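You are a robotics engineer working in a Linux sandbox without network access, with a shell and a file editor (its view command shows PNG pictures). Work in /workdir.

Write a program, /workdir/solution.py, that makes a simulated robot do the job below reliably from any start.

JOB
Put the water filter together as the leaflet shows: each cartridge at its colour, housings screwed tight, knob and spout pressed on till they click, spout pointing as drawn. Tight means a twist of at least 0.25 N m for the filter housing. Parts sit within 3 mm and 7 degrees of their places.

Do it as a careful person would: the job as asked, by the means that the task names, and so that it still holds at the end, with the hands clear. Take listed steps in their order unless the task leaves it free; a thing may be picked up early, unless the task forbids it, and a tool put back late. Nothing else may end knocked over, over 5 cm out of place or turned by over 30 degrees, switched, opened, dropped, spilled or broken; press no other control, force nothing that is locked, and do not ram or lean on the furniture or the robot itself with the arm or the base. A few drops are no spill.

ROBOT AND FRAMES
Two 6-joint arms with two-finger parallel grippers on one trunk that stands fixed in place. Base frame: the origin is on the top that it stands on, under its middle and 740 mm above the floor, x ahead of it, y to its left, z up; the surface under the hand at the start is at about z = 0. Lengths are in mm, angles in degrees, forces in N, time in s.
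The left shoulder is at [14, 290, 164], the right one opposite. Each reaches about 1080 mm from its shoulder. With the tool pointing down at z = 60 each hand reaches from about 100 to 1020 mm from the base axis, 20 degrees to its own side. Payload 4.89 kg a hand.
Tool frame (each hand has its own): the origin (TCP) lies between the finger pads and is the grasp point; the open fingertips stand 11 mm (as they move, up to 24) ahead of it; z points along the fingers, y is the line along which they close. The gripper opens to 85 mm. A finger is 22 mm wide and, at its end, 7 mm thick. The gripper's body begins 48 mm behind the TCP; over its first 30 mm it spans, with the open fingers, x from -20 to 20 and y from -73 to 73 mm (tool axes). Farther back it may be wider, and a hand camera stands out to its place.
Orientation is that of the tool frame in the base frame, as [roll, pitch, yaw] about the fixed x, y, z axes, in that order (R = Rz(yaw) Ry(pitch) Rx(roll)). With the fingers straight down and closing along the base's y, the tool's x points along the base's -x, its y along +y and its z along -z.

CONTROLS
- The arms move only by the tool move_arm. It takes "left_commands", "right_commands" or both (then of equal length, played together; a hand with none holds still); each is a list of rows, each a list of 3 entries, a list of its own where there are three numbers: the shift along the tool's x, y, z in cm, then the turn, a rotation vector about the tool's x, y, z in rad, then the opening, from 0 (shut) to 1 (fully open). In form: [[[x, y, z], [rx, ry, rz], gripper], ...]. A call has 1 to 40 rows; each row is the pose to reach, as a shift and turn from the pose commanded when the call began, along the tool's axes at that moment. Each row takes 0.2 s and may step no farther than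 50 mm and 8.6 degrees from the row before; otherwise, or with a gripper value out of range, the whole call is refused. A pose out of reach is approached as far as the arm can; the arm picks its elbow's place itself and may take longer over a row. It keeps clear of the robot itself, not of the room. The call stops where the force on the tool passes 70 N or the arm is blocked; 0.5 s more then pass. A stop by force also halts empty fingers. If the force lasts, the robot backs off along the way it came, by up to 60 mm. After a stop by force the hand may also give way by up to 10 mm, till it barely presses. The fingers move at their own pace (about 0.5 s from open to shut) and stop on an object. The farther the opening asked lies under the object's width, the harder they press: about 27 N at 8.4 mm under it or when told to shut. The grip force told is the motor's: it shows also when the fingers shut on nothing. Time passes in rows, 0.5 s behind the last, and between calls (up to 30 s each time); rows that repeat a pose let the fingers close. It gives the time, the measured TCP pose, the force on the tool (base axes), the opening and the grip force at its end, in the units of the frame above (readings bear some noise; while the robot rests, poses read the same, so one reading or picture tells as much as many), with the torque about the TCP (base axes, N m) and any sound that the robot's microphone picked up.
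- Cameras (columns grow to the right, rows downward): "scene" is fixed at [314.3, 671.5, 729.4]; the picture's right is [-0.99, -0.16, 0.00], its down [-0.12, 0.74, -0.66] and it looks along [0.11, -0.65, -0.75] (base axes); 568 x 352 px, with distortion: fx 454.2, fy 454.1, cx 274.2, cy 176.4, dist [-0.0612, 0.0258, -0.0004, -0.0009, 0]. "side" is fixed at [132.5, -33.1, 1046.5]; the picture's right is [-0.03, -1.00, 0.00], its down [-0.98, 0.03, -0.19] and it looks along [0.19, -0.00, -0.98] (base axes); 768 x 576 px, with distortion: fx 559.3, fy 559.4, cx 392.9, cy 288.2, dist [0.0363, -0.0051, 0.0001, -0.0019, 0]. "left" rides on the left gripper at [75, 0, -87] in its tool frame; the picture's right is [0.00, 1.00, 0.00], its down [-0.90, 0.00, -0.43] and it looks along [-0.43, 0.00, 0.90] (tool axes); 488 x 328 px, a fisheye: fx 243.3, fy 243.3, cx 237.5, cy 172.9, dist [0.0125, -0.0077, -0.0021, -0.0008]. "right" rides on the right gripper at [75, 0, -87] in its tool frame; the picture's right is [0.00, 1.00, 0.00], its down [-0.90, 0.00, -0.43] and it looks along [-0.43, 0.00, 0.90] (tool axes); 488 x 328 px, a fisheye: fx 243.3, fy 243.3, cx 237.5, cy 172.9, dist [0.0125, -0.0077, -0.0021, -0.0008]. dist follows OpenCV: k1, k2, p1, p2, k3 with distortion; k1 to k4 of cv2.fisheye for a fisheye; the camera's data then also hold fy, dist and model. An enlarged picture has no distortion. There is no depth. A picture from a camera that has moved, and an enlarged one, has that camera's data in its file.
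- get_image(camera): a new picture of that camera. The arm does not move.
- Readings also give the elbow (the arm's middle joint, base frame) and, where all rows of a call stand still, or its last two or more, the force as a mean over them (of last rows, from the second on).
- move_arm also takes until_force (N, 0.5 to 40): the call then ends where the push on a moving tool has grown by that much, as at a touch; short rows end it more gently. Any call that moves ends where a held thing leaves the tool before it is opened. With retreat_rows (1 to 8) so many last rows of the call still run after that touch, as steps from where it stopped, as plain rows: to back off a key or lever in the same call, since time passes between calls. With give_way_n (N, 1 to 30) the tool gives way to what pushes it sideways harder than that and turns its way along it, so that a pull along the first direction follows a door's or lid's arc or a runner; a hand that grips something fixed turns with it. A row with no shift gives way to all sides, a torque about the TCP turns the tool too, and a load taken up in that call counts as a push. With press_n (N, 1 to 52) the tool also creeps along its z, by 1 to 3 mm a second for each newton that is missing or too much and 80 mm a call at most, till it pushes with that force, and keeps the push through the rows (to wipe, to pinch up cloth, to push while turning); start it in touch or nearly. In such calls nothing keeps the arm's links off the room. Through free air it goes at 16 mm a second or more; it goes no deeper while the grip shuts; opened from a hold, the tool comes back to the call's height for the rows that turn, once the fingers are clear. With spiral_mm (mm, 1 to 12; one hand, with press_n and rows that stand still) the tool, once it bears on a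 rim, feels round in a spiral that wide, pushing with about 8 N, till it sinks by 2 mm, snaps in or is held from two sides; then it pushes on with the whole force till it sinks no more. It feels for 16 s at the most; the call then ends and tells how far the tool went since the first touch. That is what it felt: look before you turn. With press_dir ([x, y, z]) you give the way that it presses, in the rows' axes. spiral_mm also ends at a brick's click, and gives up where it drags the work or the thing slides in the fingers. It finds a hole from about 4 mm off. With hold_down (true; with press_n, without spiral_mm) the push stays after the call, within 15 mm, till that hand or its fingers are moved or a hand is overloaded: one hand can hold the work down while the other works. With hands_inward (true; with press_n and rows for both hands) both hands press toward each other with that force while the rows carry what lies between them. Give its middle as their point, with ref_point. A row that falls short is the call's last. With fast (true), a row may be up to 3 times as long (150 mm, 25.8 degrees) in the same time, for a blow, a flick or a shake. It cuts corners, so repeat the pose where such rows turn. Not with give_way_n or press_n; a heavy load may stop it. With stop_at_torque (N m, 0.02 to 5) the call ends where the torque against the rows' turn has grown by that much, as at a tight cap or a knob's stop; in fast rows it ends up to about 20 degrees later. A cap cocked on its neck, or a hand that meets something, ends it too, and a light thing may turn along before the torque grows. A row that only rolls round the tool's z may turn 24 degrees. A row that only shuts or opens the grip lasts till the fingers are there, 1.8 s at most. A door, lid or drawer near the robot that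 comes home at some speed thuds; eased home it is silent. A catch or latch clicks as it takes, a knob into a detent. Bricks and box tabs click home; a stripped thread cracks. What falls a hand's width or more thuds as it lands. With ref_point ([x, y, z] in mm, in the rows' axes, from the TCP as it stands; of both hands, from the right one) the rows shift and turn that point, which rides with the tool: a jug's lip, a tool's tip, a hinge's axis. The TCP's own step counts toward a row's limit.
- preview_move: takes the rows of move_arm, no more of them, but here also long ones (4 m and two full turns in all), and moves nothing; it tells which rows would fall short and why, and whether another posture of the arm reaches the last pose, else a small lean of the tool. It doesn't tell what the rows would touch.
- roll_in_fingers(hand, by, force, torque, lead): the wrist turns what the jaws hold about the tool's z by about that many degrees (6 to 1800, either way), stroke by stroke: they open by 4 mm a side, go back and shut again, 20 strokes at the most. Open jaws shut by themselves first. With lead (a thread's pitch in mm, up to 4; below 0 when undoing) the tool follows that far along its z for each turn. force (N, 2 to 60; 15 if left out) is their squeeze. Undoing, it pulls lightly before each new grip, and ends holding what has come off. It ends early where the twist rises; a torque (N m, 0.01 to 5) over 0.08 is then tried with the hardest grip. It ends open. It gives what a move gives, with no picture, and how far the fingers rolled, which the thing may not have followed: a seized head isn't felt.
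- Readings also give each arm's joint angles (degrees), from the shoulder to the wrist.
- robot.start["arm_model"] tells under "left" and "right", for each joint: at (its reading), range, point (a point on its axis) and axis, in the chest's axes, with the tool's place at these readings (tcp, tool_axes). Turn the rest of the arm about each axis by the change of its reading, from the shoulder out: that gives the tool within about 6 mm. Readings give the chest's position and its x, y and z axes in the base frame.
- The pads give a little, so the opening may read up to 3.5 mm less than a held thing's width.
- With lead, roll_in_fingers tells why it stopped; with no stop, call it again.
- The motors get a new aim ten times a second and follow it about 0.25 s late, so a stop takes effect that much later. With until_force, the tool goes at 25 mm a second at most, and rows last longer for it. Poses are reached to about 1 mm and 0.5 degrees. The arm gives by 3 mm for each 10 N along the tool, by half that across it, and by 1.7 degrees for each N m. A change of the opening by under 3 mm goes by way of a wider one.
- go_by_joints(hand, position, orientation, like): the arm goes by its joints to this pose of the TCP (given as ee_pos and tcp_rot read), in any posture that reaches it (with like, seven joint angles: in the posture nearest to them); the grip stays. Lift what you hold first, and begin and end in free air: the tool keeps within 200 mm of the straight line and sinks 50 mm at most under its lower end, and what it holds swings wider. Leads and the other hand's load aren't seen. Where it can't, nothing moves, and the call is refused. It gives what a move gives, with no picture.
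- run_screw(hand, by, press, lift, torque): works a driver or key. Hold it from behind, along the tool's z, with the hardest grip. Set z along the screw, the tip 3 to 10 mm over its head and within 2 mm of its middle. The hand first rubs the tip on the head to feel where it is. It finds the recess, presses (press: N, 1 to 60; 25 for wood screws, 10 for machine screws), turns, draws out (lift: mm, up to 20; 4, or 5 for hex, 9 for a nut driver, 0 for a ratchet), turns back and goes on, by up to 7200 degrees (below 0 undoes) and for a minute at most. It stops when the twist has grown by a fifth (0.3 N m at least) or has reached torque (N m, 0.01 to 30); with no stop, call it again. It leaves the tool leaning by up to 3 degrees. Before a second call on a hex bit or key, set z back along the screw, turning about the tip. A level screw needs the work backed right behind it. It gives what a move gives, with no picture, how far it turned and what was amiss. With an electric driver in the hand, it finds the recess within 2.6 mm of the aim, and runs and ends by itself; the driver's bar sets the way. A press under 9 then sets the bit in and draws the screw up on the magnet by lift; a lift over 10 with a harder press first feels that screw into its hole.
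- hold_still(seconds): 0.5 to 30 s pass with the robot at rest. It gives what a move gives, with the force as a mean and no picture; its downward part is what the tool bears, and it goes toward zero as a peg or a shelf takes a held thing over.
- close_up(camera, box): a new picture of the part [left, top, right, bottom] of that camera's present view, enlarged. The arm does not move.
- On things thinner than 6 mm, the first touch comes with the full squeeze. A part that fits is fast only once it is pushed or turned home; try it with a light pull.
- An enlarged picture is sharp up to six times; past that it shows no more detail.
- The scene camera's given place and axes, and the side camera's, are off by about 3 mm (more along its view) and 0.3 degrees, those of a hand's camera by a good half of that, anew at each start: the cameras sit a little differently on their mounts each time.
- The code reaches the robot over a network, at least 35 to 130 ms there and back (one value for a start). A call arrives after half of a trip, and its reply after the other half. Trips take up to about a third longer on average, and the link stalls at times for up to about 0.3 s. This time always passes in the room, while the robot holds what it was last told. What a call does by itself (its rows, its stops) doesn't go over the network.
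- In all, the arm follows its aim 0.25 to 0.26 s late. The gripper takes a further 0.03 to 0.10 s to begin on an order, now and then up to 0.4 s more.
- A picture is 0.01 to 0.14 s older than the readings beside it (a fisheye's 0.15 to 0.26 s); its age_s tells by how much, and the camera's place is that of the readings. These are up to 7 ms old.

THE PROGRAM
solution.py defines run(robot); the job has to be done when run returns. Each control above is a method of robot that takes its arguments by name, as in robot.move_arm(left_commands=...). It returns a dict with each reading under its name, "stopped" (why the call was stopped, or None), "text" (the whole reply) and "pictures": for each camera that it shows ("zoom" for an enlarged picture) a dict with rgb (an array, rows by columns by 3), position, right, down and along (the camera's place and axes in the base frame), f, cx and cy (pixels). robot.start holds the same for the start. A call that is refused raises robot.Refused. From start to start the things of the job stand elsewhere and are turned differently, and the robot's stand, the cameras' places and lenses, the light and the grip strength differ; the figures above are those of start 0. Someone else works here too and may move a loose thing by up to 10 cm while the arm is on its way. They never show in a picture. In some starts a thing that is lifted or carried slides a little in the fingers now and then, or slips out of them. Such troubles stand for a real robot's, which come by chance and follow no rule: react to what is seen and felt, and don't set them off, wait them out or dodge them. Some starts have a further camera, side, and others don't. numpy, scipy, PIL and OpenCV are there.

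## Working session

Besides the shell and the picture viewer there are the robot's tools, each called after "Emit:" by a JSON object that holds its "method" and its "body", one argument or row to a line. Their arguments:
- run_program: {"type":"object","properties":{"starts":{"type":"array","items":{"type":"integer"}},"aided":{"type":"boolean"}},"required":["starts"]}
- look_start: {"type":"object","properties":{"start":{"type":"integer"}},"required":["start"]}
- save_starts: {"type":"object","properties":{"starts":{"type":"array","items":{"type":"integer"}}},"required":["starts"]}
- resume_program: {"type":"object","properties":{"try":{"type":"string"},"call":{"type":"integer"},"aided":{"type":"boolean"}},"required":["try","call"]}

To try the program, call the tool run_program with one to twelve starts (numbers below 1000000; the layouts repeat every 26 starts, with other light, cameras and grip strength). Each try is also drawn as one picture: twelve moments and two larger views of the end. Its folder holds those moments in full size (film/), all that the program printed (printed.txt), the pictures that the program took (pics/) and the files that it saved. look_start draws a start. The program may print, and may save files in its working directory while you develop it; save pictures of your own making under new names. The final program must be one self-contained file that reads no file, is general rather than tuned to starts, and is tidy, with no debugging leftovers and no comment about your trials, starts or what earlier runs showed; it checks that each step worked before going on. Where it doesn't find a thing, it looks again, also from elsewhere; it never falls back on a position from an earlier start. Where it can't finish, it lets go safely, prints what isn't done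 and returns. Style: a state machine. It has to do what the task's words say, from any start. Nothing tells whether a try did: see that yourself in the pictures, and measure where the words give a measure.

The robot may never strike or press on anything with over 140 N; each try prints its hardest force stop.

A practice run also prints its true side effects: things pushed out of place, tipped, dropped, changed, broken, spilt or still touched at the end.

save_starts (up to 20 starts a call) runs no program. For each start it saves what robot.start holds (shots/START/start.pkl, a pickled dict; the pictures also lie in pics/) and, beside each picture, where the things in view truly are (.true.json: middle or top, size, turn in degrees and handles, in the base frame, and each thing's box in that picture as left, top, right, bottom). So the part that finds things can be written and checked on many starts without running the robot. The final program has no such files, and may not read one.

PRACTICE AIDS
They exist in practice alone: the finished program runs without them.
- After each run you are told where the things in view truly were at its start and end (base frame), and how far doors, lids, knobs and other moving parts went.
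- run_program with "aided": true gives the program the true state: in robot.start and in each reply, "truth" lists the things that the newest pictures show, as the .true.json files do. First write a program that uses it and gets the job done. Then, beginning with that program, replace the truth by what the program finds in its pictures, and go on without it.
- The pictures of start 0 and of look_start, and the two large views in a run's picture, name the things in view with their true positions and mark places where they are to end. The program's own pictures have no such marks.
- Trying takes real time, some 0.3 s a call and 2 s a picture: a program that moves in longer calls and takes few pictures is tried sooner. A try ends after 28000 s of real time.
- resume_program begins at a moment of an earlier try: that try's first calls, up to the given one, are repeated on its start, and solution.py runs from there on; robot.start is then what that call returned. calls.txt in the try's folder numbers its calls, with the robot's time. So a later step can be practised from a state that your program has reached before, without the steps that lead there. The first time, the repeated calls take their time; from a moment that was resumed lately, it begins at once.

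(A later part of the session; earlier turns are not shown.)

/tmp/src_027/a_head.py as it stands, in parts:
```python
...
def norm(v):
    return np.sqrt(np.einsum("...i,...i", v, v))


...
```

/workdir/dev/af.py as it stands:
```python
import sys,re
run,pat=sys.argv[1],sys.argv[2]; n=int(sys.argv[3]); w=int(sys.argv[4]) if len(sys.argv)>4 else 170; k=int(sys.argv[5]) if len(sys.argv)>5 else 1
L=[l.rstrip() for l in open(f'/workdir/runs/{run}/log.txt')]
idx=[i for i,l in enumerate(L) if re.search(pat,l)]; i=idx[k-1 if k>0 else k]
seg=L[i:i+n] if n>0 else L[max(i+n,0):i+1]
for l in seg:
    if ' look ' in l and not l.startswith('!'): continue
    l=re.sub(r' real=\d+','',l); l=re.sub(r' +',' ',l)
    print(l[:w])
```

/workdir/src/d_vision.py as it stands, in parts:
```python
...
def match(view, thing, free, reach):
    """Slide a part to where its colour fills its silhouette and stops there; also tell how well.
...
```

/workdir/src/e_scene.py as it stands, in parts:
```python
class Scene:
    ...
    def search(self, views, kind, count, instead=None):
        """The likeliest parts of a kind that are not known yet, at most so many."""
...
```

```bash
cd /workdir && sed -n '244,258p;294,304p;339,341p;355,358p;401,405p;429,431p;446,448p' runs/028_start76/log.txt | sed -E 's/ real=[0-9]+//; s/ +/ /g' | grep -v ' look ' | cut -c1-260; tail -12 runs/028_start76/calls.txt | cut -c1-200
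```

```text
 #175 l15 [108.9, 180.4, 617.8] [179.7, 0.3, 134.8] F [-0.5, -0.1, -0.7] Mz -0.06 gap 54.5 
 #177 r22 [205.9, 421.8, 145.5] [179.6, 0.4, -44.8] F [0.0, -0.2, -0.4] Mz 0.01 gap 53.7 
 grasp right SEAT slant 0 cost 34 [210. 425.7 83.1]
AIM [5 green cartridge sb0] t=294 #177
 fit v39 green cartridge sup 0.93 ev 50 at [209.7 427.4 0. ] moved [-0.3 1.7 0. ] turned 0.0 err [ 0.7 -0.6 0. ] tilt 0.0/0 (1)
GRASP [5 green cartridge sb0] t=294 #179
 #180 r1 [205.9, 422.9, 133.0] [179.6, 0.5, -44.8] F [0.6, -0.5, 0.4] Mz 0.0 gap 53.7 
 #181 r10 {'until_force': 4} [206.8, 424.3, 82.1] [179.7, 0.5, -44.8] F [0.2, -0.2, 0.0] Mz -0.01 gap 53.7 
 #182 r1 [206.7, 424.2, 82.2] [179.7, 0.2, -44.8] F [-0.2, 0.0, -0.2] Mz -0.01 gap 35.8 
 #183 r4 [206.9, 424.9, 130.1] [179.8, 0.2, -44.8] F [-0.2, -0.3, 0.1] Mz 0.03 gap 27.7 stopped in row 4 (right hand): the held thing left the tool; the commanded pose is now the measured one
!!! grasp Setback the green cartridge slipped out of the fingers
RECOVER [5 green cartridge sb1] t=301 #183
 #184 r1 [206.9, 424.9, 130.0] [179.8, 0.2, -44.8] F [0.1, 0.3, 0.5] Mz -0.02 gap 54.4 
 #186 r6 [207.2, 425.6, 189.4] [179.8, 0.2, -44.9] F [0.1, -0.2, 0.2] Mz -0.01 gap 54.4 
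SHOVE [5 green cartridge sb1] t=363 #224
 #226 l22 [299.1, 320.1, 427.5] [171.0, -0.4, -98.8] F [-0.7, 0.4, -0.5] Mz 0.0 gap 85.0 
 #227 l18 [112.7, 176.7, 622.9] [179.8, -0.1, 134.9] F [0.6, 0.4, 0.1] Mz -0.02 gap 85.0 
 #228 preview right hand would fall short: row 20, 21, 22 (row 20: the arm would meet the robot's body; short by 62.0 mm and 0.0 degrees; no clear posture reaches the last pose from here; it does with the tool turned by [-14.0, 3.0, 4.0] degrees about the base
 #229 preview right hand would fall short: row 20, 21, 22 (row 20: the arm would meet the robot's body; short by 63.0 mm and 0.0 degrees; another posture of the arm reaches the last pose)
 #230 preview right hand would fall short: row 23, 24, 25 (row 23: the arm would meet the robot's body; short by 57.0 mm and 0.0 degrees; no clear posture reaches the last pose from here; it does with the tool turned by [14.0, 0.0, -6.0] degrees about the base
 #232 l19 [186.4, 458.2, 83.4] [-179.5, -50.1, 179.6] F [-0.4, -0.4, -0.5] Mz 0.01 gap 0.0 
 #233 l12 {'until_force': 4} [187.1, 457.5, 24.9] [179.9, -49.9, -179.9] F [-0.4, -0.6, 0.8] Mz -0.01 gap 0.0 
 #234 l18 {'until_force': 4} [186.1, 446.4, 23.9] [179.9, -49.8, -179.9] F [0.0, -0.9, 1.5] Mz 0.01 gap 0.0 stopped in row 5 (left hand): touch
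 #235 l8 [185.7, 446.1, 38.8] [179.8, -49.8, -179.9] F [-0.1, 0.4, 0.5] Mz 0.03 gap 0.0 left hand out of reach, approached as far as the arm can: row 3 (row 3: the arm would meet the robot's body; short by 8.0 mm and 0.0 degrees)
!!! shove Setback the left arm did not get to its goal: out of reach
 #280 r15 [194.2, 336.6, 104.1] [179.6, 17.0, -62.8] F [0.2, 0.4, -0.1] Mz -0.03 gap 85.3 stops so far: 1 | stopped in row 15 (right hand): the arm was blocked (arm near the robot's body); the commanded pose is now the measured one
!!! inspect Setback the right arm did not get to its goal: stopped in row 15 (right hand): the arm was blocked (arm near the robot's body); the commanded pose is now the measured one
RECOVER [5 green cartridge sb3] t=482 #280
 #295 r23 [233.7, 396.4, 140.1] [174.0, 23.2, -16.9] F [-0.6, 0.6, 0.1] Mz 0.02 gap 0.0 stops so far: 1
 #296 r4 [179.9, 428.4, 91.5] [179.7, 25.1, -0.6] F [0.1, -0.8, 0.4] Mz 0.0 gap 0.0 right hand out of reach, approached as far as the arm can: row 3 (row 3: the arm would meet the robot's body; short by 4.0 mm and 1.0 degrees) | stops so far: 1
 #297 r13 {'until_force': 4} [180.6, 428.3, 91.5] [179.7, 25.2, -0.8] F [-0.7, 0.3, 0.0] Mz 0.03 gap 0.0 right hand out of reach, approached as far as the arm can: row 1 (row 1: the arm would meet the robot's body; short by 4.0 mm and 0.0 degrees) | stops so f
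!!! shove Setback the right arm did not get to its goal: out of reach
 #345 l20 [112.3, 179.4, 620.8] [179.8, 0.1, 134.9] F [-0.5, 0.4, 1.0] Mz -0.03 gap 85.6 stops so far: 1
 #346 preview right hand would fall short: row 21, 22 (row 21: the arm would meet the robot's body; short by 19.0 mm and 0.0 degrees; another posture of the arm reaches the last pose)
 #348 l17 [111.7, 305.3, 86.6] [-179.6, -50.1, 119.6] F [-1.2, -0.1, -0.3] Mz 0.01 gap 0.3 stops so far: 1
 #349 l13 {'until_force': 4} [111.6, 305.1, 83.7] [-179.6, -50.1, 119.6] F [0.0, 0.0, -0.4] Mz 0.0 gap 0.3 left hand out of reach, approached as far as the arm can: row 2 (row 2: the arm would meet the robot's body; short by 7.0 mm and 0.0 degrees) | stops so 
!!! shove Setback the left arm did not get to its goal: out of reach
 #378 l13 [110.6, 178.7, 619.2] [179.9, 0.1, 135.1] F [0.5, 0.4, 0.2] Mz 0.04 gap 53.8 stops so far: 1
 #380 r21 [168.3, 351.4, 98.6] [179.3, 19.2, -62.0] F [0.6, -0.5, 0.1] Mz 0.05 gap 85.3 stops so far: 2 | stopped in row 21 (right hand): the arm was blocked (arm near the robot's body); the commanded pose is now the measured one
!!! inspect Setback the right arm did not get to its goal: stopped in row 21 (right hand): the arm was blocked (arm near the robot's body); the commanded pose is now the measured one
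 #395 r10 [112.4, -178.9, 623.5] [-180.0, -0.1, -135.2] F [-0.4, 0.0, 0.1] Mz 0.01 gap 85.3 stops so far: 2
 #397 l19 [198.0, 431.1, 91.2] [179.5, -48.7, 179.3] F [-0.3, 0.0, 0.7] Mz 0.0 gap 0.0 stops so far: 3 | stopped in row 19 (left hand): the arm was blocked (arm near the robot's body); the commanded pose is now the measured one
!!! shove Setback the left arm did not get to its goal: stopped in row 19 (left hand): the arm was blocked (arm near the robot's body); the commanded pose is now the measured one
388 667.9 s preview_move
389 670.7 s move_arm
390 670.8 s preview_move
391 673.4 s move_arm
392 673.4 s get_image
393 675.9 s close_up
394 682.4 s preview_move
395 685.0 s move_arm
396 685.1 s preview_move
397 689.5 s move_arm
398 689.6 s preview_move
399 693.8 s move_arm
```

View /workdir/runs/028_start76/film.png

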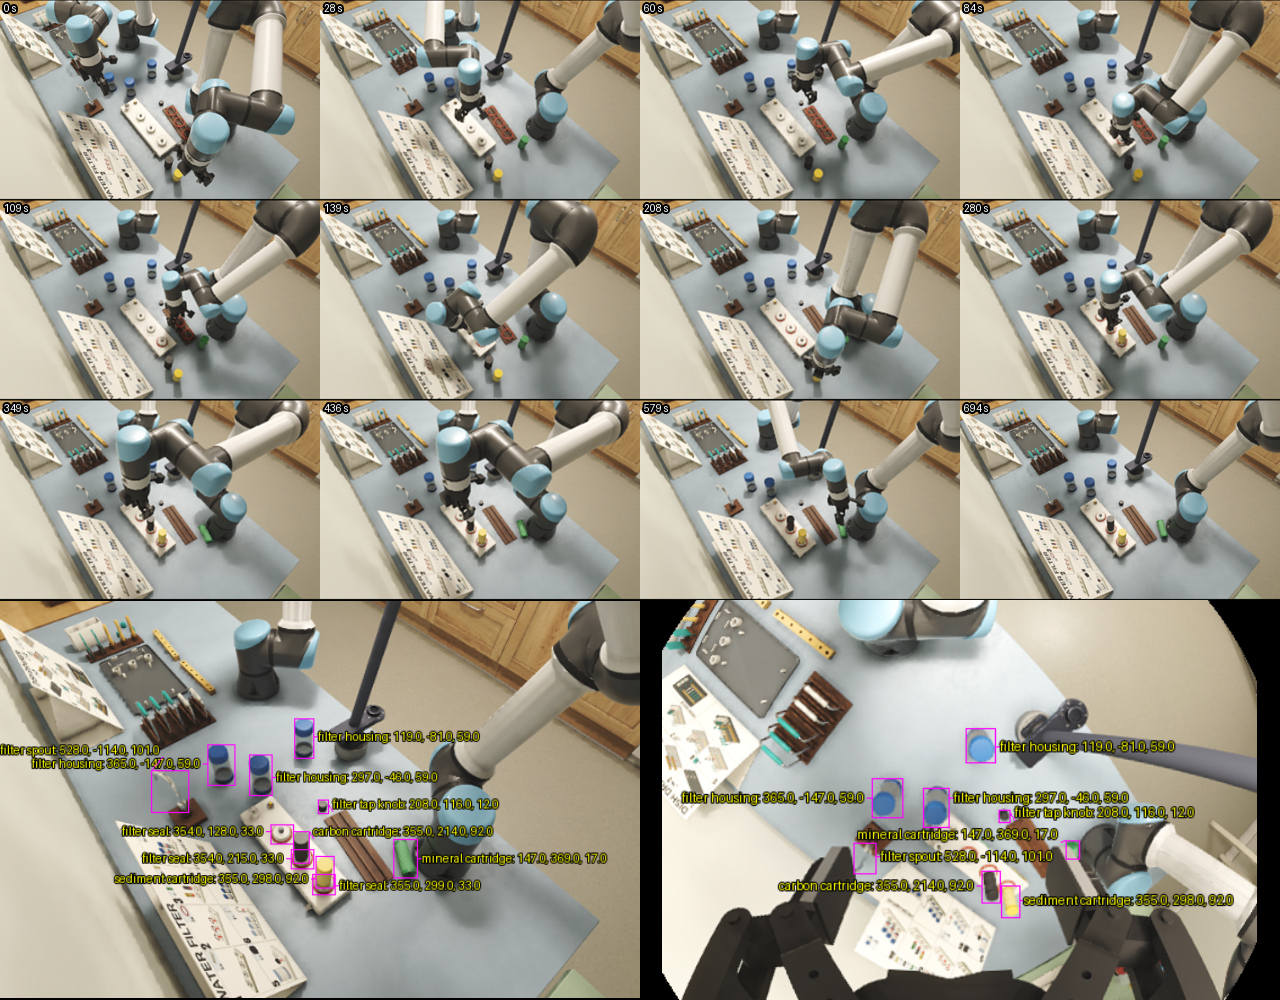

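```bash
cd /workdir && for r in 53 62 67 70 78 63 77 79 58; do echo == $r; awk '/DROP spout/{f=1} f' runs/028_start$r/log.txt | grep -E 'HELD|PROBE|!!! probe|SET_DOWN|grasp (left|right)' | sed -E 's/ real=[0-9]+//; s/ +/ /g; s/ ev [0-9-]+ at \[[^]]*\]//' | cut -c1-130 | head -14; done
```

```text
== 53
 grasp right SEAT slant 19 cost 112 [ 542. -286.5 43. ]
 fit v74 spout HELD sup 0.71 moved [-1.1 -1.4 3.9] turned 2.9 err [-0.7 -0.2 -2.5] tilt 2.3/1 (1)
 fit v76 spout HELD sup 0.58 moved [-2.3 -0.5 9.1] turned 0.6 err [ 7.5 -0.6 -5. ] tilt 0.8/3 (1)
 fit v78 spout HELD sup 0.61 moved [ 1.3 -0.1 -2.8] turned 1.8 err [ 7. -0.3 -5.1] tilt 1.7/3 (1)
PROBE [10 spout sb1] t=831 #357
SET_DOWN [10 spout sb1] t=880 #393
 grasp right SEAT slant 33 cost 148 [ 415.2 -222.4 26.5]
 fit v89 spout HELD sup 0.67 moved [-0.1 1.2 5.7] turned 2.0 err [-2.7 3.2 -2.8] tilt 1.0/1 (1)
 fit v91 spout HELD sup 0.67 moved [-0.5 -0. 0.6] turned 0.8 err [-2.4 2.2 -3. ] tilt 0.7/1 (1)
PROBE [10 spout sb1.5] t=960 #430
!!! probe Setback the spout does not find its socket
 fit v93 spout HELD sup 0.67 moved [ 0.2 -0.1 -0.3] turned 0.3 err [-1.7 2.4 -3. ] tilt 0.3/1 (1)
PROBE [10 spout sb2.5] t=1042 #492
SET_DOWN [10 spout sb2.5] t=1079 #525
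== 62
 grasp right SEAT slant 2 cost 33 [ 429.1 -100. 169.3]
 grasp right SEAT slant 7 cost 99 [ 508. -273.5 58.1]
 fit v86 spout HELD sup 0.68 moved [-0.3 -1.2 5.1] turned 3.2 err [ 1.1 -0.7 -1.9] tilt 2.8/1 (1)
 fit v88 spout HELD sup 0.66 moved [ 0.4 -0. -0.6] turned 0.7 err [ 0.3 -0.1 -1.1] tilt 0.5/3 (1)
PROBE [10 spout sb2] t=898 #381
!!! probe Setback the spout does not find its socket
 fit v90 spout HELD sup 0.66 moved [-0.1 0.2 -0.3] turned 0.7 err [-0.1 -0.8 -1.2] tilt 0.9/3 (1)
 fit v92 spout HELD sup 0.69 moved [ 0. -0.2 -0.2] turned 0.2 err [-0.3 -0.2 -1.2] tilt 0.1/3 (1)
PROBE [10 spout sb3] t=1006 #446
SET_DOWN [10 spout sb3] t=1012 #449
 grasp right SEAT slant 0 cost 26 [ 426.3 -111.3 161.9]
 fit v98 spout HELD sup 0.81 moved [-1. -0.5 -0.3] turned 0.9 err [-0.6 -0. -2.8] tilt 0.7/0 (1)
== 67
 grasp left SEAT slant 32 cost 152 [ 405.7 -183.5 26.7]
 fit v63 spout HELD sup 0.63 moved [-1.3 0.1 8.7] turned 2.7 err [ 1.2 4.2 -3.8] tilt 2.7/1 (1)
 fit v65 spout HELD sup 0.61 moved [ 0.9 0.3 -1.2] turned 2.6 err [ 2.1 5.4 -3.9] tilt 2.6/3 (1)
 fit v67 spout HELD sup 0.54 moved [-0.2 -0.1 0.4] turned 0.2 err [ 2.2 7.2 -2.9] tilt 0.4/0 (1)
PROBE [10 spout sb1] t=721 #311
!!! probe Setback the spout does not find its socket
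 fit v69 spout HELD sup 0.67 moved [ 0.1 0. -0.1] turned 1.4 err [ 3.1 9.1 -3.5] tilt 1.6/1 (1)
 fit v71 spout HELD sup 0.60 moved [-0.2 0. -0.2] turned 0.2 err [ 2.6 9.1 -3. ] tilt 0.3/2 (1)
PROBE [10 spout sb2] t=826 #376
!!! probe Setback the spout does not find its socket
 fit v74 spout HELD sup 0.53 moved [1.1 0.2 8. ] turned 14.1 err [-2.6 -9. -4.3] tilt 14.1/5 (1)
 fit v76 spout HELD sup 0.55 moved [ 0.3 0.1 -1.1] turned 0.5 err [ -3.9 -10.4 -0.9] tilt 0.6/9 (1)
 fit v78 spout HELD sup 0.55 moved [-0.7 -0.1 0.7] turned 1.2 err [ -4. -11.3 -1.4] tilt 1.1/10 (1)
PROBE [10 spout sb3.25] t=960 #452
== 70
 grasp right SEAT slant 33 cost 141 [ 320.9 -202. 26.1]
 fit v72 spout HELD sup 0.67 moved [0.1 0.2 7. ] turned 2.1 err [-1.7 0.8 -2.9] tilt 1.7/1 (1)
 fit v74 spout HELD sup 0.62 moved [-0.7 0.3 0.9] turned 0.6 err [-1.7 1.7 -2.5] tilt 0.5/1 (1)
PROBE [10 spout sb1] t=781 #335
!!! probe Setback the spout does not find its socket
 fit v76 spout HELD sup 0.66 moved [-0.7 -0.1 0.8] turned 1.5 err [-0.9 0.3 -2.7] tilt 1.3/1 (1)
 fit v78 spout HELD sup 0.71 moved [ 0. -0.2 0.2] turned 0.4 err [-1.3 0.7 -2.5] tilt 0.5/2 (1)
PROBE [10 spout sb2] t=862 #400
!!! probe Setback the spout does not find its socket
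 fit v82 spout HELD sup 0.67 moved [-0.3 -0. 0.7] turned 0.4 err [-2.4 2.3 -3.2] tilt 0.7/2 (1)
 fit v84 spout HELD sup 0.65 moved [ 0.5 0. -0.8] turned 0.1 err [-1.9 1.1 -2.7] tilt 0.4/2 (1)
PROBE [10 spout sb3] t=970 #477
SET_DOWN [10 spout sb3] t=1011 #510
 grasp left SEAT slant 0 cost 36 [375.7 -61.2 160.5]
== 78
 grasp right SEAT slant 6 cost 94 [ 447.6 -281.7 53.4]
 fit v103 spout HELD sup 0.65 moved [-0.9 0.5 2.4] turned 3.7 err [ 0.9 -7. -0.1] tilt 3.5/1 (1)
 fit v105 spout HELD sup 0.68 moved [ 0.4 -0.2 0.1] turned 1.1 err [-0.5 -6. -1.3] tilt 1.1/4 (1)
PROBE [10 spout sb2] t=893 #393
!!! probe Setback the spout does not find its socket
 fit v107 spout HELD sup 0.69 moved [ 0.1 0.1 -0.3] turned 0.1 err [ 0.1 -6. -1. ] tilt 0.2/3 (1)
PROBE [10 spout sb3] t=962 #455
SET_DOWN [10 spout sb3] t=974 #464
 grasp right SEAT slant 0 cost 29 [ 424.1 -108.9 162.5]
 fit v113 spout HELD sup 0.86 moved [-1.5 -0.5 0.7] turned 0.7 err [-1. 0.5 -1.9] tilt 0.6/0 (1)
== 63
 grasp right SEAT slant 34 cost 161 [ 623.6 -289.4 28.3]
 fit v64 spout HELD sup 0.69 moved [-3.7 0.6 6. ] turned 2.2 err [ 5.1 0.8 -2.3] tilt 1.7/1 (1)
 fit v66 spout HELD sup 0.65 moved [-0.1 0. 0.8] turned 0.6 err [ 6.7 1. -3. ] tilt 0.6/0 (1)
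PROBE [10 spout sb1] t=712 #295
SET_DOWN [10 spout sb1] t=745 #319
 grasp right SEAT slant 0 cost 29 [428.3 -61. 161.7]
 fit v72 spout HELD sup 0.90 moved [-1.1 0.4 -0.3] turned 1.0 err [-0.4 0. -1.7] tilt 1.1/1 (1)
 fit v74 spout HELD sup 0.90 moved [ 0. 0.1 -0.3] turned 0.1 err [-0.5 0.9 -1.9] tilt 0.3/1 (1)
== 77
 grasp left SEAT slant 36 cost 180 [ 332. -237.3 26.7]
 fit v80 spout HELD sup 0.68 moved [-2.1 -0.4 7.6] turned 0.9 err [ 2.1 6.5 -2.2] tilt 0.3/2 (1)
 fit v82 spout HELD sup 0.62 moved [-0.2 -0.2 0.5] turned 0.5 err [ 2. 7. -2.5] tilt 0.4/2 (1)
PROBE [10 spout sb1.5] t=788 #358
SET_DOWN [10 spout sb1.5] t=800 #367
 grasp left SEAT slant 0 cost 28 [329.5 38.7 161.7]
 fit v88 spout HELD sup 0.80 moved [-2.9 0.1 1.2] turned 1.1 err [ 0.6 1.2 -1.2] tilt 1.2/0 (1)
== 79
 grasp right SEAT slant 32 cost 129 [ 567. -280.3 25.9]
 fit v81 spout HELD sup 0.39 moved [-13.6 -1.2 23.3] turned 16.2 err [ 4.6 -1.2 -4.6] tilt 16.4/2 (1)
 fit v83 spout HELD sup 0.62 moved [-1. -1.1 2.7] turned 2.2 err [ 0.6 -0.8 -1.9] tilt 2.1/2 (1)
PROBE [10 spout sb2] t=880 #395
SET_DOWN [10 spout sb2] t=886 #398
== 58
 grasp right SEAT slant 3 cost 35 [323. -57.2 160.8]
 grasp right SEAT slant 1 cost 55 [325.5 -60.5 162.6]
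 grasp left SEAT slant 33 cost 139 [ 245.4 -164.2 26.5]
 fit v82 spout HELD sup 0.66 moved [-2.1 -0.3 8.8] turned 2.3 err [ 1.8 2.9 -2.4] tilt 2.0/2 (1)
 fit v84 spout HELD sup 0.64 moved [-0.2 -0.2 0.1] turned 0.7 err [ 1.2 2.9 -2.6] tilt 0.5/1 (1)
PROBE [10 spout sb3] t=821 #381
SET_DOWN [10 spout sb3] t=860 #411
 grasp left SEAT slant 0 cost 32 [331.4 -63. 161.1]
 fit v90 spout HELD sup 0.79 moved [-0.5 0.1 1.4] turned 0.4 err [ 0.2 0.8 -1.2] tilt 0.4/0 (1)
```

```bash
cd /workdir && for r in 62 70; do echo == $r; awk '/^PROBE/{c++} c==1' runs/028_start$r/log.txt | grep until_force | head -18 | sed -E "s/ +/ /g; s/\{'until_force': 3\}//; s/Mz.*stopped in//; s/\(.*//" | cut -c1-110; done; python3 dev/af.py 028_start62 'PROBE' -3 150;  python3 dev/af.py 028_start62 'PROBE' -3 150 2; python3 dev/af.py 028_start62 'PROBE' 5 150 2;  python3 dev/af.py 028_start62 'CLICK \[10' -3 150
```

```text
== 62
 #384 r19  [412.7, -107.9, 145.5] [179.2, 58.2, 178.3] F [1.2, 0.0, -0.9]  row 7 
 #387 r19  [411.3, -104.5, 150.5] [177.8, 57.9, 177.1] F [1.1, 0.4, 0.7]  row 5 
 #390 r19  [408.6, -106.2, 150.4] [179.0, 58.1, 178.0] F [0.4, 0.6, -0.3]  row 6 
 #393 r18  [406.1, -108.9, 150.5] [178.7, 57.6, 177.8] F [-0.3, -0.2, 0.7]  row 5 
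 #396 r19  [409.4, -109.2, 150.3] [179.0, 58.1, 178.0] F [0.1, 0.3, 0.8]  row 6 
 #399 r18  [410.9, -110.0, 149.0] [178.8, 58.2, 177.9] F [-0.1, 0.6, -0.2]  row 6 
 #402 r19  [415.5, -108.8, 147.8] [178.2, 57.8, 177.8] F [-0.1, 0.2, -0.1]  row 6 
 #405 r19  [413.4, -104.8, 150.4] [178.3, 58.1, 177.8] F [-0.6, -0.9, 1.1]  row 6 
 #408 r19  [413.2, -103.4, 150.6] [179.1, 57.9, 178.5] F [1.0, -0.6, 0.9]  row 6 
 #411 r19  [409.8, -101.9, 150.6] [179.2, 57.9, 178.6] F [0.5, -0.1, 0.9]  row 5 
 #414 r19  [406.7, -103.5, 150.5] [178.2, 58.1, 177.8] F [0.0, 0.2, 0.7]  row 6 
 #417 r18  [404.8, -105.6, 150.3] [178.3, 58.1, 177.8] F [1.0, 0.1, 0.7]  row 4 
 #420 r18  [404.0, -107.6, 150.6] [178.8, 57.4, 178.2] F [0.0, 0.0, 0.2]  row 5 
 #423 r19  [404.7, -110.8, 150.4] [178.4, 58.3, 177.9] F [-0.9, -0.6, -0.4]  row 5 
 #426 r19  [406.6, -113.2, 150.3] [179.3, 58.1, 178.7] F [0.3, 0.2, 0.1]  row 5 
 #429 r19  [410.1, -113.8, 150.5] [178.9, 57.7, 178.3] F [-0.2, 0.9, -0.3]  row 5 
 #432 r19  [412.9, -112.7, 150.3] [178.3, 58.3, 177.8] F [0.3, -0.2, 0.5]  row 5 
 #435 r19  [413.9, -110.5, 147.3] [178.6, 57.7, 178.1] F [0.2, 0.4, -0.7]  row 8 
== 70
 #338 r18  [397.0, -75.3, 136.4] [-178.8, 57.7, -43.6] F [0.5, -0.2, 0.4]  row 4 
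 #341 r19  [396.2, -73.2, 136.6] [-178.8, 57.6, -43.6] F [0.3, -0.5, 1.6]  row 5 
 #344 r19  [391.7, -74.2, 134.4] [-178.7, 57.8, -43.6] F [-0.8, 0.5, -0.4]  row 6 
 #347 r19  [390.7, -75.6, 135.7] [-178.8, 57.7, -43.6] F [-0.2, 1.0, 0.4]  row 5 
 #350 r18  [393.0, -78.9, 136.5] [-179.3, 57.3, -44.1] F [-0.5, -0.2, 0.2]  row 5 
 #353 r19  [394.7, -77.6, 136.6] [-178.6, 57.7, -43.5] F [0.0, -0.5, 1.0]  row 4 
 #356 r19  [400.0, -76.7, 136.6] [-178.7, 57.7, -43.5] F [-0.6, 0.5, 0.1]  row 5 
 #359 r19  [399.0, -73.3, 136.7] [-178.6, 57.6, -43.0] F [0.5, -0.1, 0.5]  row 5 
 #362 r18  [396.4, -70.9, 136.5] [-178.6, 57.6, -43.0] F [0.5, 0.2, 0.8]  row 5 
 #365 r19  [394.1, -69.7, 136.6] [-178.6, 57.6, -43.0] F [0.1, 0.4, 0.4]  row 5 
 #368 r19  [391.8, -71.8, 132.1] [-179.5, 57.6, -43.8] F [-0.7, -0.1, 0.0]  row 7 
 #371 r19  [389.1, -73.7, 133.9] [-178.5, 57.5, -42.9] F [0.2, 1.0, 0.1]  row 7 
 #374 r18  [387.8, -75.6, 136.7] [-178.5, 57.5, -42.9] F [0.1, 0.4, -0.5]  row 5 
 #377 r19  [388.7, -78.6, 136.5] [-179.2, 57.9, -43.5] F [0.2, 0.3, 1.1]  row 5 
 #380 r19  [393.1, -81.0, 136.8] [-178.5, 57.5, -42.9] F [0.0, -0.3, 0.6]  row 5 
 #383 r19  [393.1, -81.4, 136.7] [-178.6, 57.5, -42.9] F [-0.8, -0.2, 0.4]  row 5 
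 #386 r19  [396.6, -82.4, 136.6] [-179.0, 57.7, -43.4] F [0.9, 0.6, -0.6]  row 5 
 #389 r18  [398.4, -77.9, 136.7] [-179.0, 57.7, -43.4] F [0.1, -0.1, 0.9]  row 5 
INSERT [10 spout sb2] t=877 #379
 #380 r1 [409.2, -108.5, 162.3] [178.9, 57.9, 178.0] F [-0.1, 0.5, -1.0] Mz -0.04 gap 9.7
 #381 r22 {'until_force': 3} [409.4, -107.8, 150.3] [178.8, 57.9, 177.9] F [-0.1, 0.6, -0.9] Mz -0.05 gap 9.7 stopped in row 9 (right hand): touch
PROBE [10 spout sb2] t=898 #381
INSERT [10 spout sb3] t=988 #444
 #445 r1 [411.9, -109.3, 162.6] [178.7, 57.5, 179.2] F [0.3, 1.4, -0.7] Mz 0.01 gap 9.7
 #446 r22 {'until_force': 3} [411.0, -107.4, 150.4] [178.7, 57.5, 179.2] F [-0.5, 0.3, 0.2] Mz -0.02 gap 9.7 stopped in row 9 (right hand): touch
PROBE [10 spout sb3] t=1006 #446
PROBE [10 spout sb3] t=1006 #446
 #447 r1 [411.0, -108.4, 155.5] [178.7, 57.4, 179.2] F [-0.5, -0.3, -0.2] Mz -0.02 gap 9.7
 #448 r2 [413.6, -108.6, 155.6] [178.7, 57.4, 179.2] F [0.5, -0.6, 0.2] Mz -0.02 gap 9.7
 #449 r18 {'until_force': 3} [414.0, -108.8, 128.8] [178.5, 57.1, 179.0] F [-0.7, 0.6, -1.0] Mz -0.01 gap 9.7 stopped in row 16 (right hand): touch
SET_DOWN [10 spout sb3] t=1012 #449
INSERT [10 spout sb3.5] t=1038 #471
 #472 r1 [424.0, -111.8, 195.4] [179.9, -0.5, 88.9] F [-0.8, -0.7, -0.2] Mz 0.04 gap 10.0
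 #473 r22 {'until_force': 3} [424.8, -111.6, 156.4] [-179.9, -0.7, 88.9] F [-1.5, 0.3, -1.1] Mz 0.04 gap 10.0 heard: snap | stopped in row 21 (right h
CLICK [10 spout sb3.5] t=1044 #473
```

```bash
cd /workdir && awk '/DROP spout/{f=1} f' runs/028_start56/log.txt | grep -v ' look ' | sed -E 's/ real=[0-9]+//; s/ +/ /g; s/ Mz [-0-9.]+//; s/; the commanded pose.*//' | cut -c1-175 | head -64
```

```text
DROP spout at [479.1 -4. 82.2] row 4 of 5
 #244 l3 [459.0, 14.2, 208.6] [171.4, 9.7, 89.4] F [0.3, -0.1, -0.1] gap 17.5 heard: thud
!!! carry Setback dropped on purpose
RECOVER [10 spout sb1] t=605 #244
 #246 l6 [458.9, 14.0, 268.5] [171.4, 9.7, 89.4] F [-0.5, -0.3, -0.2] gap 17.5 
SURVEY [10 spout sb1] t=607 #246
 #248 l14 [384.5, 240.6, 428.3] [-179.7, -14.7, -180.0] F [0.7, -0.2, 0.0] gap 17.5 
 #251 l11 [111.1, 179.6, 620.9] [179.9, 0.2, 135.4] F [-0.2, 0.2, -1.0] gap 17.5 
 #253 r10 [385.3, -139.7, 430.1] [-179.9, -15.1, 179.9] F [-0.6, -0.2, 0.4] gap 85.3 
 scene base [402. 179. 0.]; leaflet [567. 231. 0.]; seal boar [276. 236. 0.]; spout hol [581. -85. 0.]
CHOOSE [10 spout sb1] t=616 #254
TRACE [10 spout sb1] t=616 #254
 #256 r10 [401.1, -3.7, 243.7] [179.9, -0.2, -120.1] F [-0.2, 0.2, 0.2] gap 85.3 
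 fit v49 base sup 0.72 ev 58 at [403.2 180.3 0. ] moved [0.8 1.8 0. ] turned 0.2 err [0.7 0.4 0. ] tilt 0.0/0 (1)
 fit v50 spout sup 0.11 ev 0 at [427.9 41.4 53.4] moved [ 0.3 -1. 20.4] turned 64.5 err [ 33.8 137.2 125.3] tilt 1.0/93 yaw 64 (1)
 fit v51 spout sup 0.63 ev 0 at [448.5 6.4 15.5] moved [-1.4 1.7 5.1] turned 31.9 err [-2.3 4.4 12.2] tilt 96.1/93 yaw -52 (5)
CHOOSE [10 spout sb1] t=621 #259
INSPECT [10 spout sb1] t=621 #259
 #261 r10 [378.3, -63.8, 69.0] [179.8, 20.0, -120.2] F [0.8, 1.1, 0.0] gap 85.3 
 #265 r29 [382.0, -60.9, 189.1] [174.4, -19.0, 76.5] F [0.0, 0.0, -0.1] gap 85.3 
 #266 r5 [380.7, -62.5, 139.0] [179.9, -20.1, 60.0] F [-0.2, -0.5, -1.0] gap 85.3 
 fit v55 spout sup 0.66 ev 0 at [446.7 5.5 13.5] moved [-8. 9.9 3.1] turned 6.7 err [-0.1 1.1 0.4] tilt 92.2/93 yaw -48 (5)
 parts [387. -48. 10.] tilt 92 axis -138
CHOOSE [10 spout sb1] t=650 #268
 #270 r5 [390.9, -45.5, 86.4] [-177.5, -32.2, 40.8] F [-0.9, 0.3, -0.8] gap 27.8 
 grasp right SEAT slant 32 cost 137 [390.7 -45.6 26.7]
AIM [10 spout sb1] t=663 #270
 fit v56 spout holder sup 0.45 ev 36 at [581. -81.7 0. ] moved [0.2 3.2 0. ] turned 0.1 err [ 1. -0.7 0. ] tilt 0.0/0 (2)
 fit v57 spout sup 0.67 ev 0 at [447.6 5.1 13.1] moved [ 0.9 -0.4 -0.4] turned 0.9 err [0.3 0.9 0.1] tilt 91.8/93 yaw -48 (1)
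GRASP [10 spout sb1] t=663 #273
 #274 r1 [391.0, -45.6, 74.7] [-176.5, -31.7, 39.9] F [-0.2, -0.2, -0.3] gap 27.8 
 #275 r10 {'until_force': 4} [391.2, -46.0, 26.7] [-176.5, -31.8, 40.0] F [-0.2, 0.1, 0.7] gap 27.8 
 #276 r1 [391.1, -46.1, 26.9] [-176.5, -31.8, 39.5] F [-1.4, 0.6, 0.6] gap 10.1 
 #277 r5 [391.1, -45.9, 75.2] [-176.5, -31.8, 39.5] F [1.2, 0.3, -0.5] gap 10.1 
CARRY [10 spout sb1] t=672 #277
 #279 r26 [416.5, 3.8, 157.4] [151.6, -10.2, -151.1] F [-0.1, -0.2, -1.2] gap 10.1 
 #280 r19 [441.7, 33.9, 150.4] [178.9, 59.9, -30.6] F [-0.2, -0.3, -0.8] gap 10.1 
ALIGN [10 spout sb1] t=683 #280
 fit v59 spout HELD sup 0.64 ev 84 at [423.4 43.1 69.7] moved [1.5 0.9 6.2] turned 1.2 err [-3.5 1.5 -1.8] tilt 1.1/2 (1)
 #283 r1 [446.4, 31.1, 154.7] [-179.2, 59.9, -29.0] F [0.7, 0.2, 0.0] gap 10.1 
 fit v61 spout HELD sup 0.72 ev 89 at [427.6 42.5 74.3] moved [-0.2 -0. 1.1] turned 1.3 err [-5.9 3.4 -2.8] tilt 1.6/1 (1)
 #286 r1 [448.7, 31.0, 155.0] [-179.2, 61.2, -29.0] F [0.7, 0.4, -0.8] gap 10.1 
 fit v63 spout HELD sup 0.77 ev 97 at [428.8 43. 74.4] moved [ 0.2 0.1 -0.3] turned 0.5 err [-6.7 3.2 -2.7] tilt 0.8/1 (1)
INSERT [10 spout sb1] t=699 #288
 #289 r1 [449.2, 30.8, 148.5] [-179.8, 61.9, -29.5] F [-0.1, -0.2, -0.5] gap 10.1 
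 #290 r21 {'until_force': 3} [448.8, 30.7, 137.5] [-179.8, 61.8, -29.5] F [-0.8, 0.1, 1.0] gap 10.1 stopped in row 8 (right hand): touch
PROBE [10 spout sb1] t=702 #290
 #291 r1 [448.8, 30.9, 142.5] [-179.8, 61.8, -29.5] F [-1.0, 0.8, -0.2] gap 10.1 
 #292 r2 [452.3, 30.9, 142.4] [-179.8, 61.8, -29.5] F [0.0, -0.3, -0.1] gap 10.1 
 #293 r18 {'until_force': 3} [451.9, 31.1, 137.2] [-179.8, 61.9, -29.6] F [0.1, -0.7, 0.3] gap 10.1 stopped in row 5 (right hand): touch
 #294 r1 [451.9, 31.0, 143.4] [-179.7, 61.8, -29.5] F [0.2, 0.0, -0.3] gap 10.1 
 #295 r2 [450.3, 32.8, 143.2] [-179.8, 61.8, -29.6] F [-0.9, 1.3, -0.6] gap 10.1 
 #296 r19 {'until_force': 3} [450.7, 33.4, 137.2] [-179.8, 61.8, -29.5] F [0.1, -0.3, 0.3] gap 10.1 stopped in row 5 (right hand): touch
 #297 r1 [451.0, 33.6, 143.4] [-179.7, 61.8, -29.5] F [-0.5, 0.5, -0.4] gap 10.1 
 #298 r2 [447.2, 33.7, 142.9] [-179.8, 61.8, -29.6] F [0.1, -0.2, -0.9] gap 10.1 
 #299 r19 {'until_force': 3} [446.7, 33.5, 134.5] [179.7, 62.0, -29.9] F [-0.8, 0.3, -0.3] gap 10.1 stopped in row 6 (right hand): touch
 #300 r2 [446.3, 33.8, 143.1] [179.9, 62.0, -29.8] F [0.8, 0.6, -0.7] gap 10.1 
 #301 r2 [446.5, 30.8, 143.0] [-179.1, 61.8, -28.9] F [-0.5, -0.1, -0.2] gap 10.1 
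 #302 r19 {'until_force': 3} [445.7, 30.8, 135.0] [-179.1, 61.8, -29.0] F [-0.7, -0.9, -0.3] gap 10.1 stopped in row 7 (right hand): touch
 #303 r2 [446.1, 30.4, 141.7] [-179.2, 61.9, -29.0] F [0.9, 0.3, 0.3] gap 10.1 
 #304 r2 [447.9, 28.1, 142.1] [179.9, 62.0, -29.8] F [-0.6, 0.5, 0.3] gap 10.1 
 #305 r18 {'until_force': 3} [448.3, 28.3, 137.4] [-180.0, 62.0, -29.8] F [0.4, 0.1, 1.0] gap 10.1 stopped in row 5 (right hand): touch
 #306 r1 [447.9, 28.3, 143.3] [179.9, 62.0, -29.8] F [-0.1, 0.6, -0.2] gap 10.1 
 #307 r2 [450.1, 28.2, 143.1] [-179.7, 61.6, -29.5] F [0.1, -0.2, -0.5] gap 10.1 
```

```bash
cd /workdir && awk '/DROP spout/{f=1} f' runs/028_start56/log.txt | awk '/^SET_DOWN/{g=1} g' | grep -v ' look ' | sed -E 's/ real=[0-9]+//; s/ +/ /g; s/ Mz [-0-9.]+//; s/; the commanded pose.*//' | cut -c1-190 | head -34
```

```text
SET_DOWN [10 spout sb1] t=747 #326
 #327 r18 {'until_force': 3} [443.6, 32.4, 111.4] [-179.5, 61.6, -29.2] F [-1.3, -2.3, -0.3] gap 10.1 stopped in row 2 (right hand): touch
 #328 r1 [443.4, 33.9, 111.3] [-179.5, 61.6, -29.2] F [0.0, -0.3, -1.5] gap 27.5 
 #330 r9 [519.7, -10.2, 158.1] [-179.5, 61.6, -29.2] F [0.1, -0.7, 0.0] gap 27.5 
CHOOSE [10 spout sb1.5] t=751 #330
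TRACE [10 spout sb1.5] t=751 #330
 #332 r16 [541.5, -30.4, 184.2] [179.1, 61.8, -30.5] F [-0.5, 0.0, 0.3] gap 84.9 the right wrist leant on something, up to 48 N | hardest press of base, trunk or arm so far: 47 N | stops so 
!!! trace Setback the right arm did not get to its goal: stopped in row 5 (right hand): the arm was blocked (hand on something outside)
RECOVER [10 spout sb2.5] t=758 #332
 #334 r6 [541.1, -30.7, 243.6] [179.1, 61.8, -30.5] F [1.0, -0.1, -0.4] gap 84.9 hardest press of base, trunk or arm so far: 47 N | stops so far: 1
SURVEY [10 spout sb2.5] t=760 #334
 #336 r19 [112.6, -179.1, 621.2] [180.0, -0.1, -135.1] F [-0.4, 0.0, -0.4] gap 84.9 hardest press of base, trunk or arm so far: 47 N | stops so far: 1
 #338 l11 [385.7, 238.6, 428.8] [-180.0, -14.9, 179.7] F [-1.0, 0.6, 0.2] gap 17.5 hardest press of base, trunk or arm so far: 47 N | stops so far: 1
 #341 l11 [112.2, 178.9, 621.7] [-180.0, 0.2, 134.7] F [-0.2, 0.2, 0.3] gap 17.5 hardest press of base, trunk or arm so far: 47 N | stops so far: 1
 #343 r10 [384.6, -139.4, 429.9] [179.8, -15.1, -179.9] F [-0.4, 0.2, 0.0] gap 84.9 hardest press of base, trunk or arm so far: 47 N | stops so far: 1
 scene base [402. 185. 0.]; leaflet [569. 241. 0.]; seal boar [277. 237. 0.]; spout hol [581. -81. 0.]
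CHOOSE [10 spout sb2.5] t=773 #344
TRACE [10 spout sb2.5] t=773 #344
 #346 r14 [426.8, -2.9, 244.5] [180.0, -0.2, -90.0] F [-0.2, 0.6, 0.5] gap 84.9 hardest press of base, trunk or arm so far: 47 N | stops so far: 1
 fit v66 base sup 0.62 ev 75 at [402.7 185. 0. ] moved [0.3 0.1 0. ] turned 0.2 err [0.2 5.1 0. ] tilt 0.0/0 (1)
 fit v67 spout sup 0.32 ev 0 at [427.8 45.3 32.2] moved [ 0.2 -1.8 -0.8] turned 117.4 err [ 0.2 2.9 -1.2] tilt 0.7/0 yaw -117 (1)
 fit v68 spout sup 0.48 ev 0 at [315.6 157.8 40. ] moved [13.4 32.8 29.6] turned 136.3 err [-124.6 221. -90.2] tilt 88.0/0 yaw -178 (5)
 #351 r14 [530.6, -81.0, 245.6] [-179.9, -0.2, 179.7] F [0.4, -0.3, 0.7] gap 84.9 hardest press of base, trunk or arm so far: 47 N | stops so far: 1
 fit v70 spout sup 0.00 ev 0 at [581.9 -81.3 22.1] moved [ 1. -0.2 2.1] turned 144.4 err [ 144.8 -112.9 -10.6] tilt 1.0/0 yaw -144 (1)
 fit v71 spout sup 0.43 ev 0 at [460.3 149.9 5.3] moved [ 8.3 -16.5 -5.1] turned 33.3 err [ 23. 55.6 -79.6] tilt 79.1/0 yaw 175 (5)
 #356 r6 [659.7, -41.6, 245.4] [179.9, -0.2, -150.0] F [0.5, 0.1, 0.4] gap 84.9 hardest press of base, trunk or arm so far: 47 N | stops so far: 1
 fit v73 spout sup 0.42 ev 0 at [776. 23.7 18.4] moved [-5. 27.5 8. ] turned 138.2 err [396.2 84.3 -87.9] tilt 97.5/0 yaw -4 (5)
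 #360 r10 [604.3, 106.4, 245.0] [-179.8, 0.0, -89.8] F [0.7, -0.4, -0.2] gap 84.9 hardest press of base, trunk or arm so far: 47 N | stops so far: 1
 fit v75 spout sup 0.39 ev 0 at [459.6 170.3 3.4] moved [ 4.5 1.8 -7. ] turned 23.9 err [ 28. 70.1 -100.4] tilt 76.6/0 yaw -169 (5)
 #364 r18 [315.1, -23.7, 250.7] [-179.9, -19.8, 149.8] F [-0.9, -0.1, -0.2] gap 84.9 hardest press of base, trunk or arm so far: 47 N | stops so far: 1
 fit v77 spout sup 0.42 ev 0 at [526. 210.5 11.2] moved [ 5. -6.3 0.8] turned 10.5 err [ 33.3 157.7 -100.6] tilt 90.4/0 yaw 133 (5)
 #368 r6 [359.6, -165.2, 243.8] [179.6, -0.1, 150.2] F [0.7, 0.2, 0.4] gap 84.9 hardest press of base, trunk or arm so far: 47 N | stops so far: 1
 fit v79 spout sup 0.38 ev 0 at [ 473.5 -121.1 64.5] moved [-21.3 37.8 54.1] turned 41.0 err [128.1 -95.2 -74.8] tilt 117.4/0 yaw -27 (5)
 #372 r7 [553.8, -190.5, 243.7] [179.9, -0.1, -180.0] F [-0.2, -0.7, -0.6] gap 84.9 hardest press of base, trunk or arm so far: 47 N | stops so far: 1
```

```bash
cd /workdir && cat > /tmp/q.py <<'EOF'
import re,glob,numpy as np
from collections import defaultdict
D=defaultdict(list)
for f in sorted(glob.glob('runs/02[78]_*/log.txt')):
    st=None
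    for l in open(f):
        m=re.match(r'([A-Z_]+) \[',l)
        if m: st=m[1]
        m=re.search(r'fit v\d+ spout sup ([\d.]+).*err \[([^\]]*)\] tilt ([\d.]+)',l)
        if m:
            e=np.linalg.norm([float(x) for x in m[2].split()]); D[st,float(m[3])>45,e<16].append(float(m[1]))
for k in sorted(D): print(k,len(D[k]),' '.join('%d'%(x*100) for x in sorted(D[k]))[:200])
EOF
python3 /tmp/q.py; ls runs/028_start56/film | tr '\n' ' '
```

```text
('AIM', False, np.False_) 7 17 17 18 20 21 24 25
('AIM', False, np.True_) 36 45 52 53 53 53 54 54 54 54 55 56 56 56 56 56 56 56 56 57 57 59 59 59 59 59 59 60 60 60 61 61 62 63 63 65 66
('AIM', True, np.False_) 3 16 34 48
('AIM', True, np.True_) 40 39 41 41 45 45 49 50 51 52 52 52 52 53 53 54 54 55 56 56 56 57 57 57 59 61 62 62 62 62 63 63 63 65 65 65 67 67 67 68 69
('CHECK', False, np.True_) 14 55 56 56 56 56 56 56 57 59 59 60 60 62 62
('INSPECT', True, np.False_) 9 24 28 30 30 31 33 41 43 44
('INSPECT', True, np.True_) 35 52 54 54 55 55 56 57 57 59 59 59 59 60 60 60 61 61 61 61 62 62 63 63 63 64 64 66 67 67 67 68 68 69 69 70
('SURVEY', False, np.True_) 40 30 31 32 35 41 42 42 43 43 44 45 45 46 46 46 48 48 49 49 50 50 51 51 51 51 51 52 52 52 52 52 52 53 53 53 53 55 56 60 60
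('TRACE', False, np.False_) 68 0 0 0 0 0 0 0 0 0 0 0 0 0 0 6 7 7 7 7 8 9 10 10 10 10 10 11 11 11 11 12 12 13 13 13 13 13 13 14 14 14 14 15 15 15 15 17 17 18 18 19 20 21 22 23 24 30 33 38 38 38 39 40 40 40 41 43 46
('TRACE', False, np.True_) 19 32 43 45 45 46 46 46 48 52 52 53 54 54 54 55 56 57 62 62
('TRACE', True, np.False_) 95 19 20 23 26 27 27 28 28 28 28 30 31 31 32 32 32 33 33 34 34 34 35 35 35 35 36 36 36 38 38 38 38 38 38 39 39 39 39 40 40 40 40 40 41 41 41 41 41 41 41 41 42 42 42 42 42 42 42 43 43 43 43 43 43 44 44 44
('TRACE', True, np.True_) 31 41 45 56 59 60 61 61 61 62 63 63 64 64 65 65 65 65 66 66 66 67 67 67 68 71 71 72 74 74 74 76
00_0s.png 01_28s.png 02_56s.png 03_94s.png 04_122s.png 05_155s.png 06_207s.png 07_258s.png 08_432s.png 09_641s.png 10_797s.png 11_972s.png 
```

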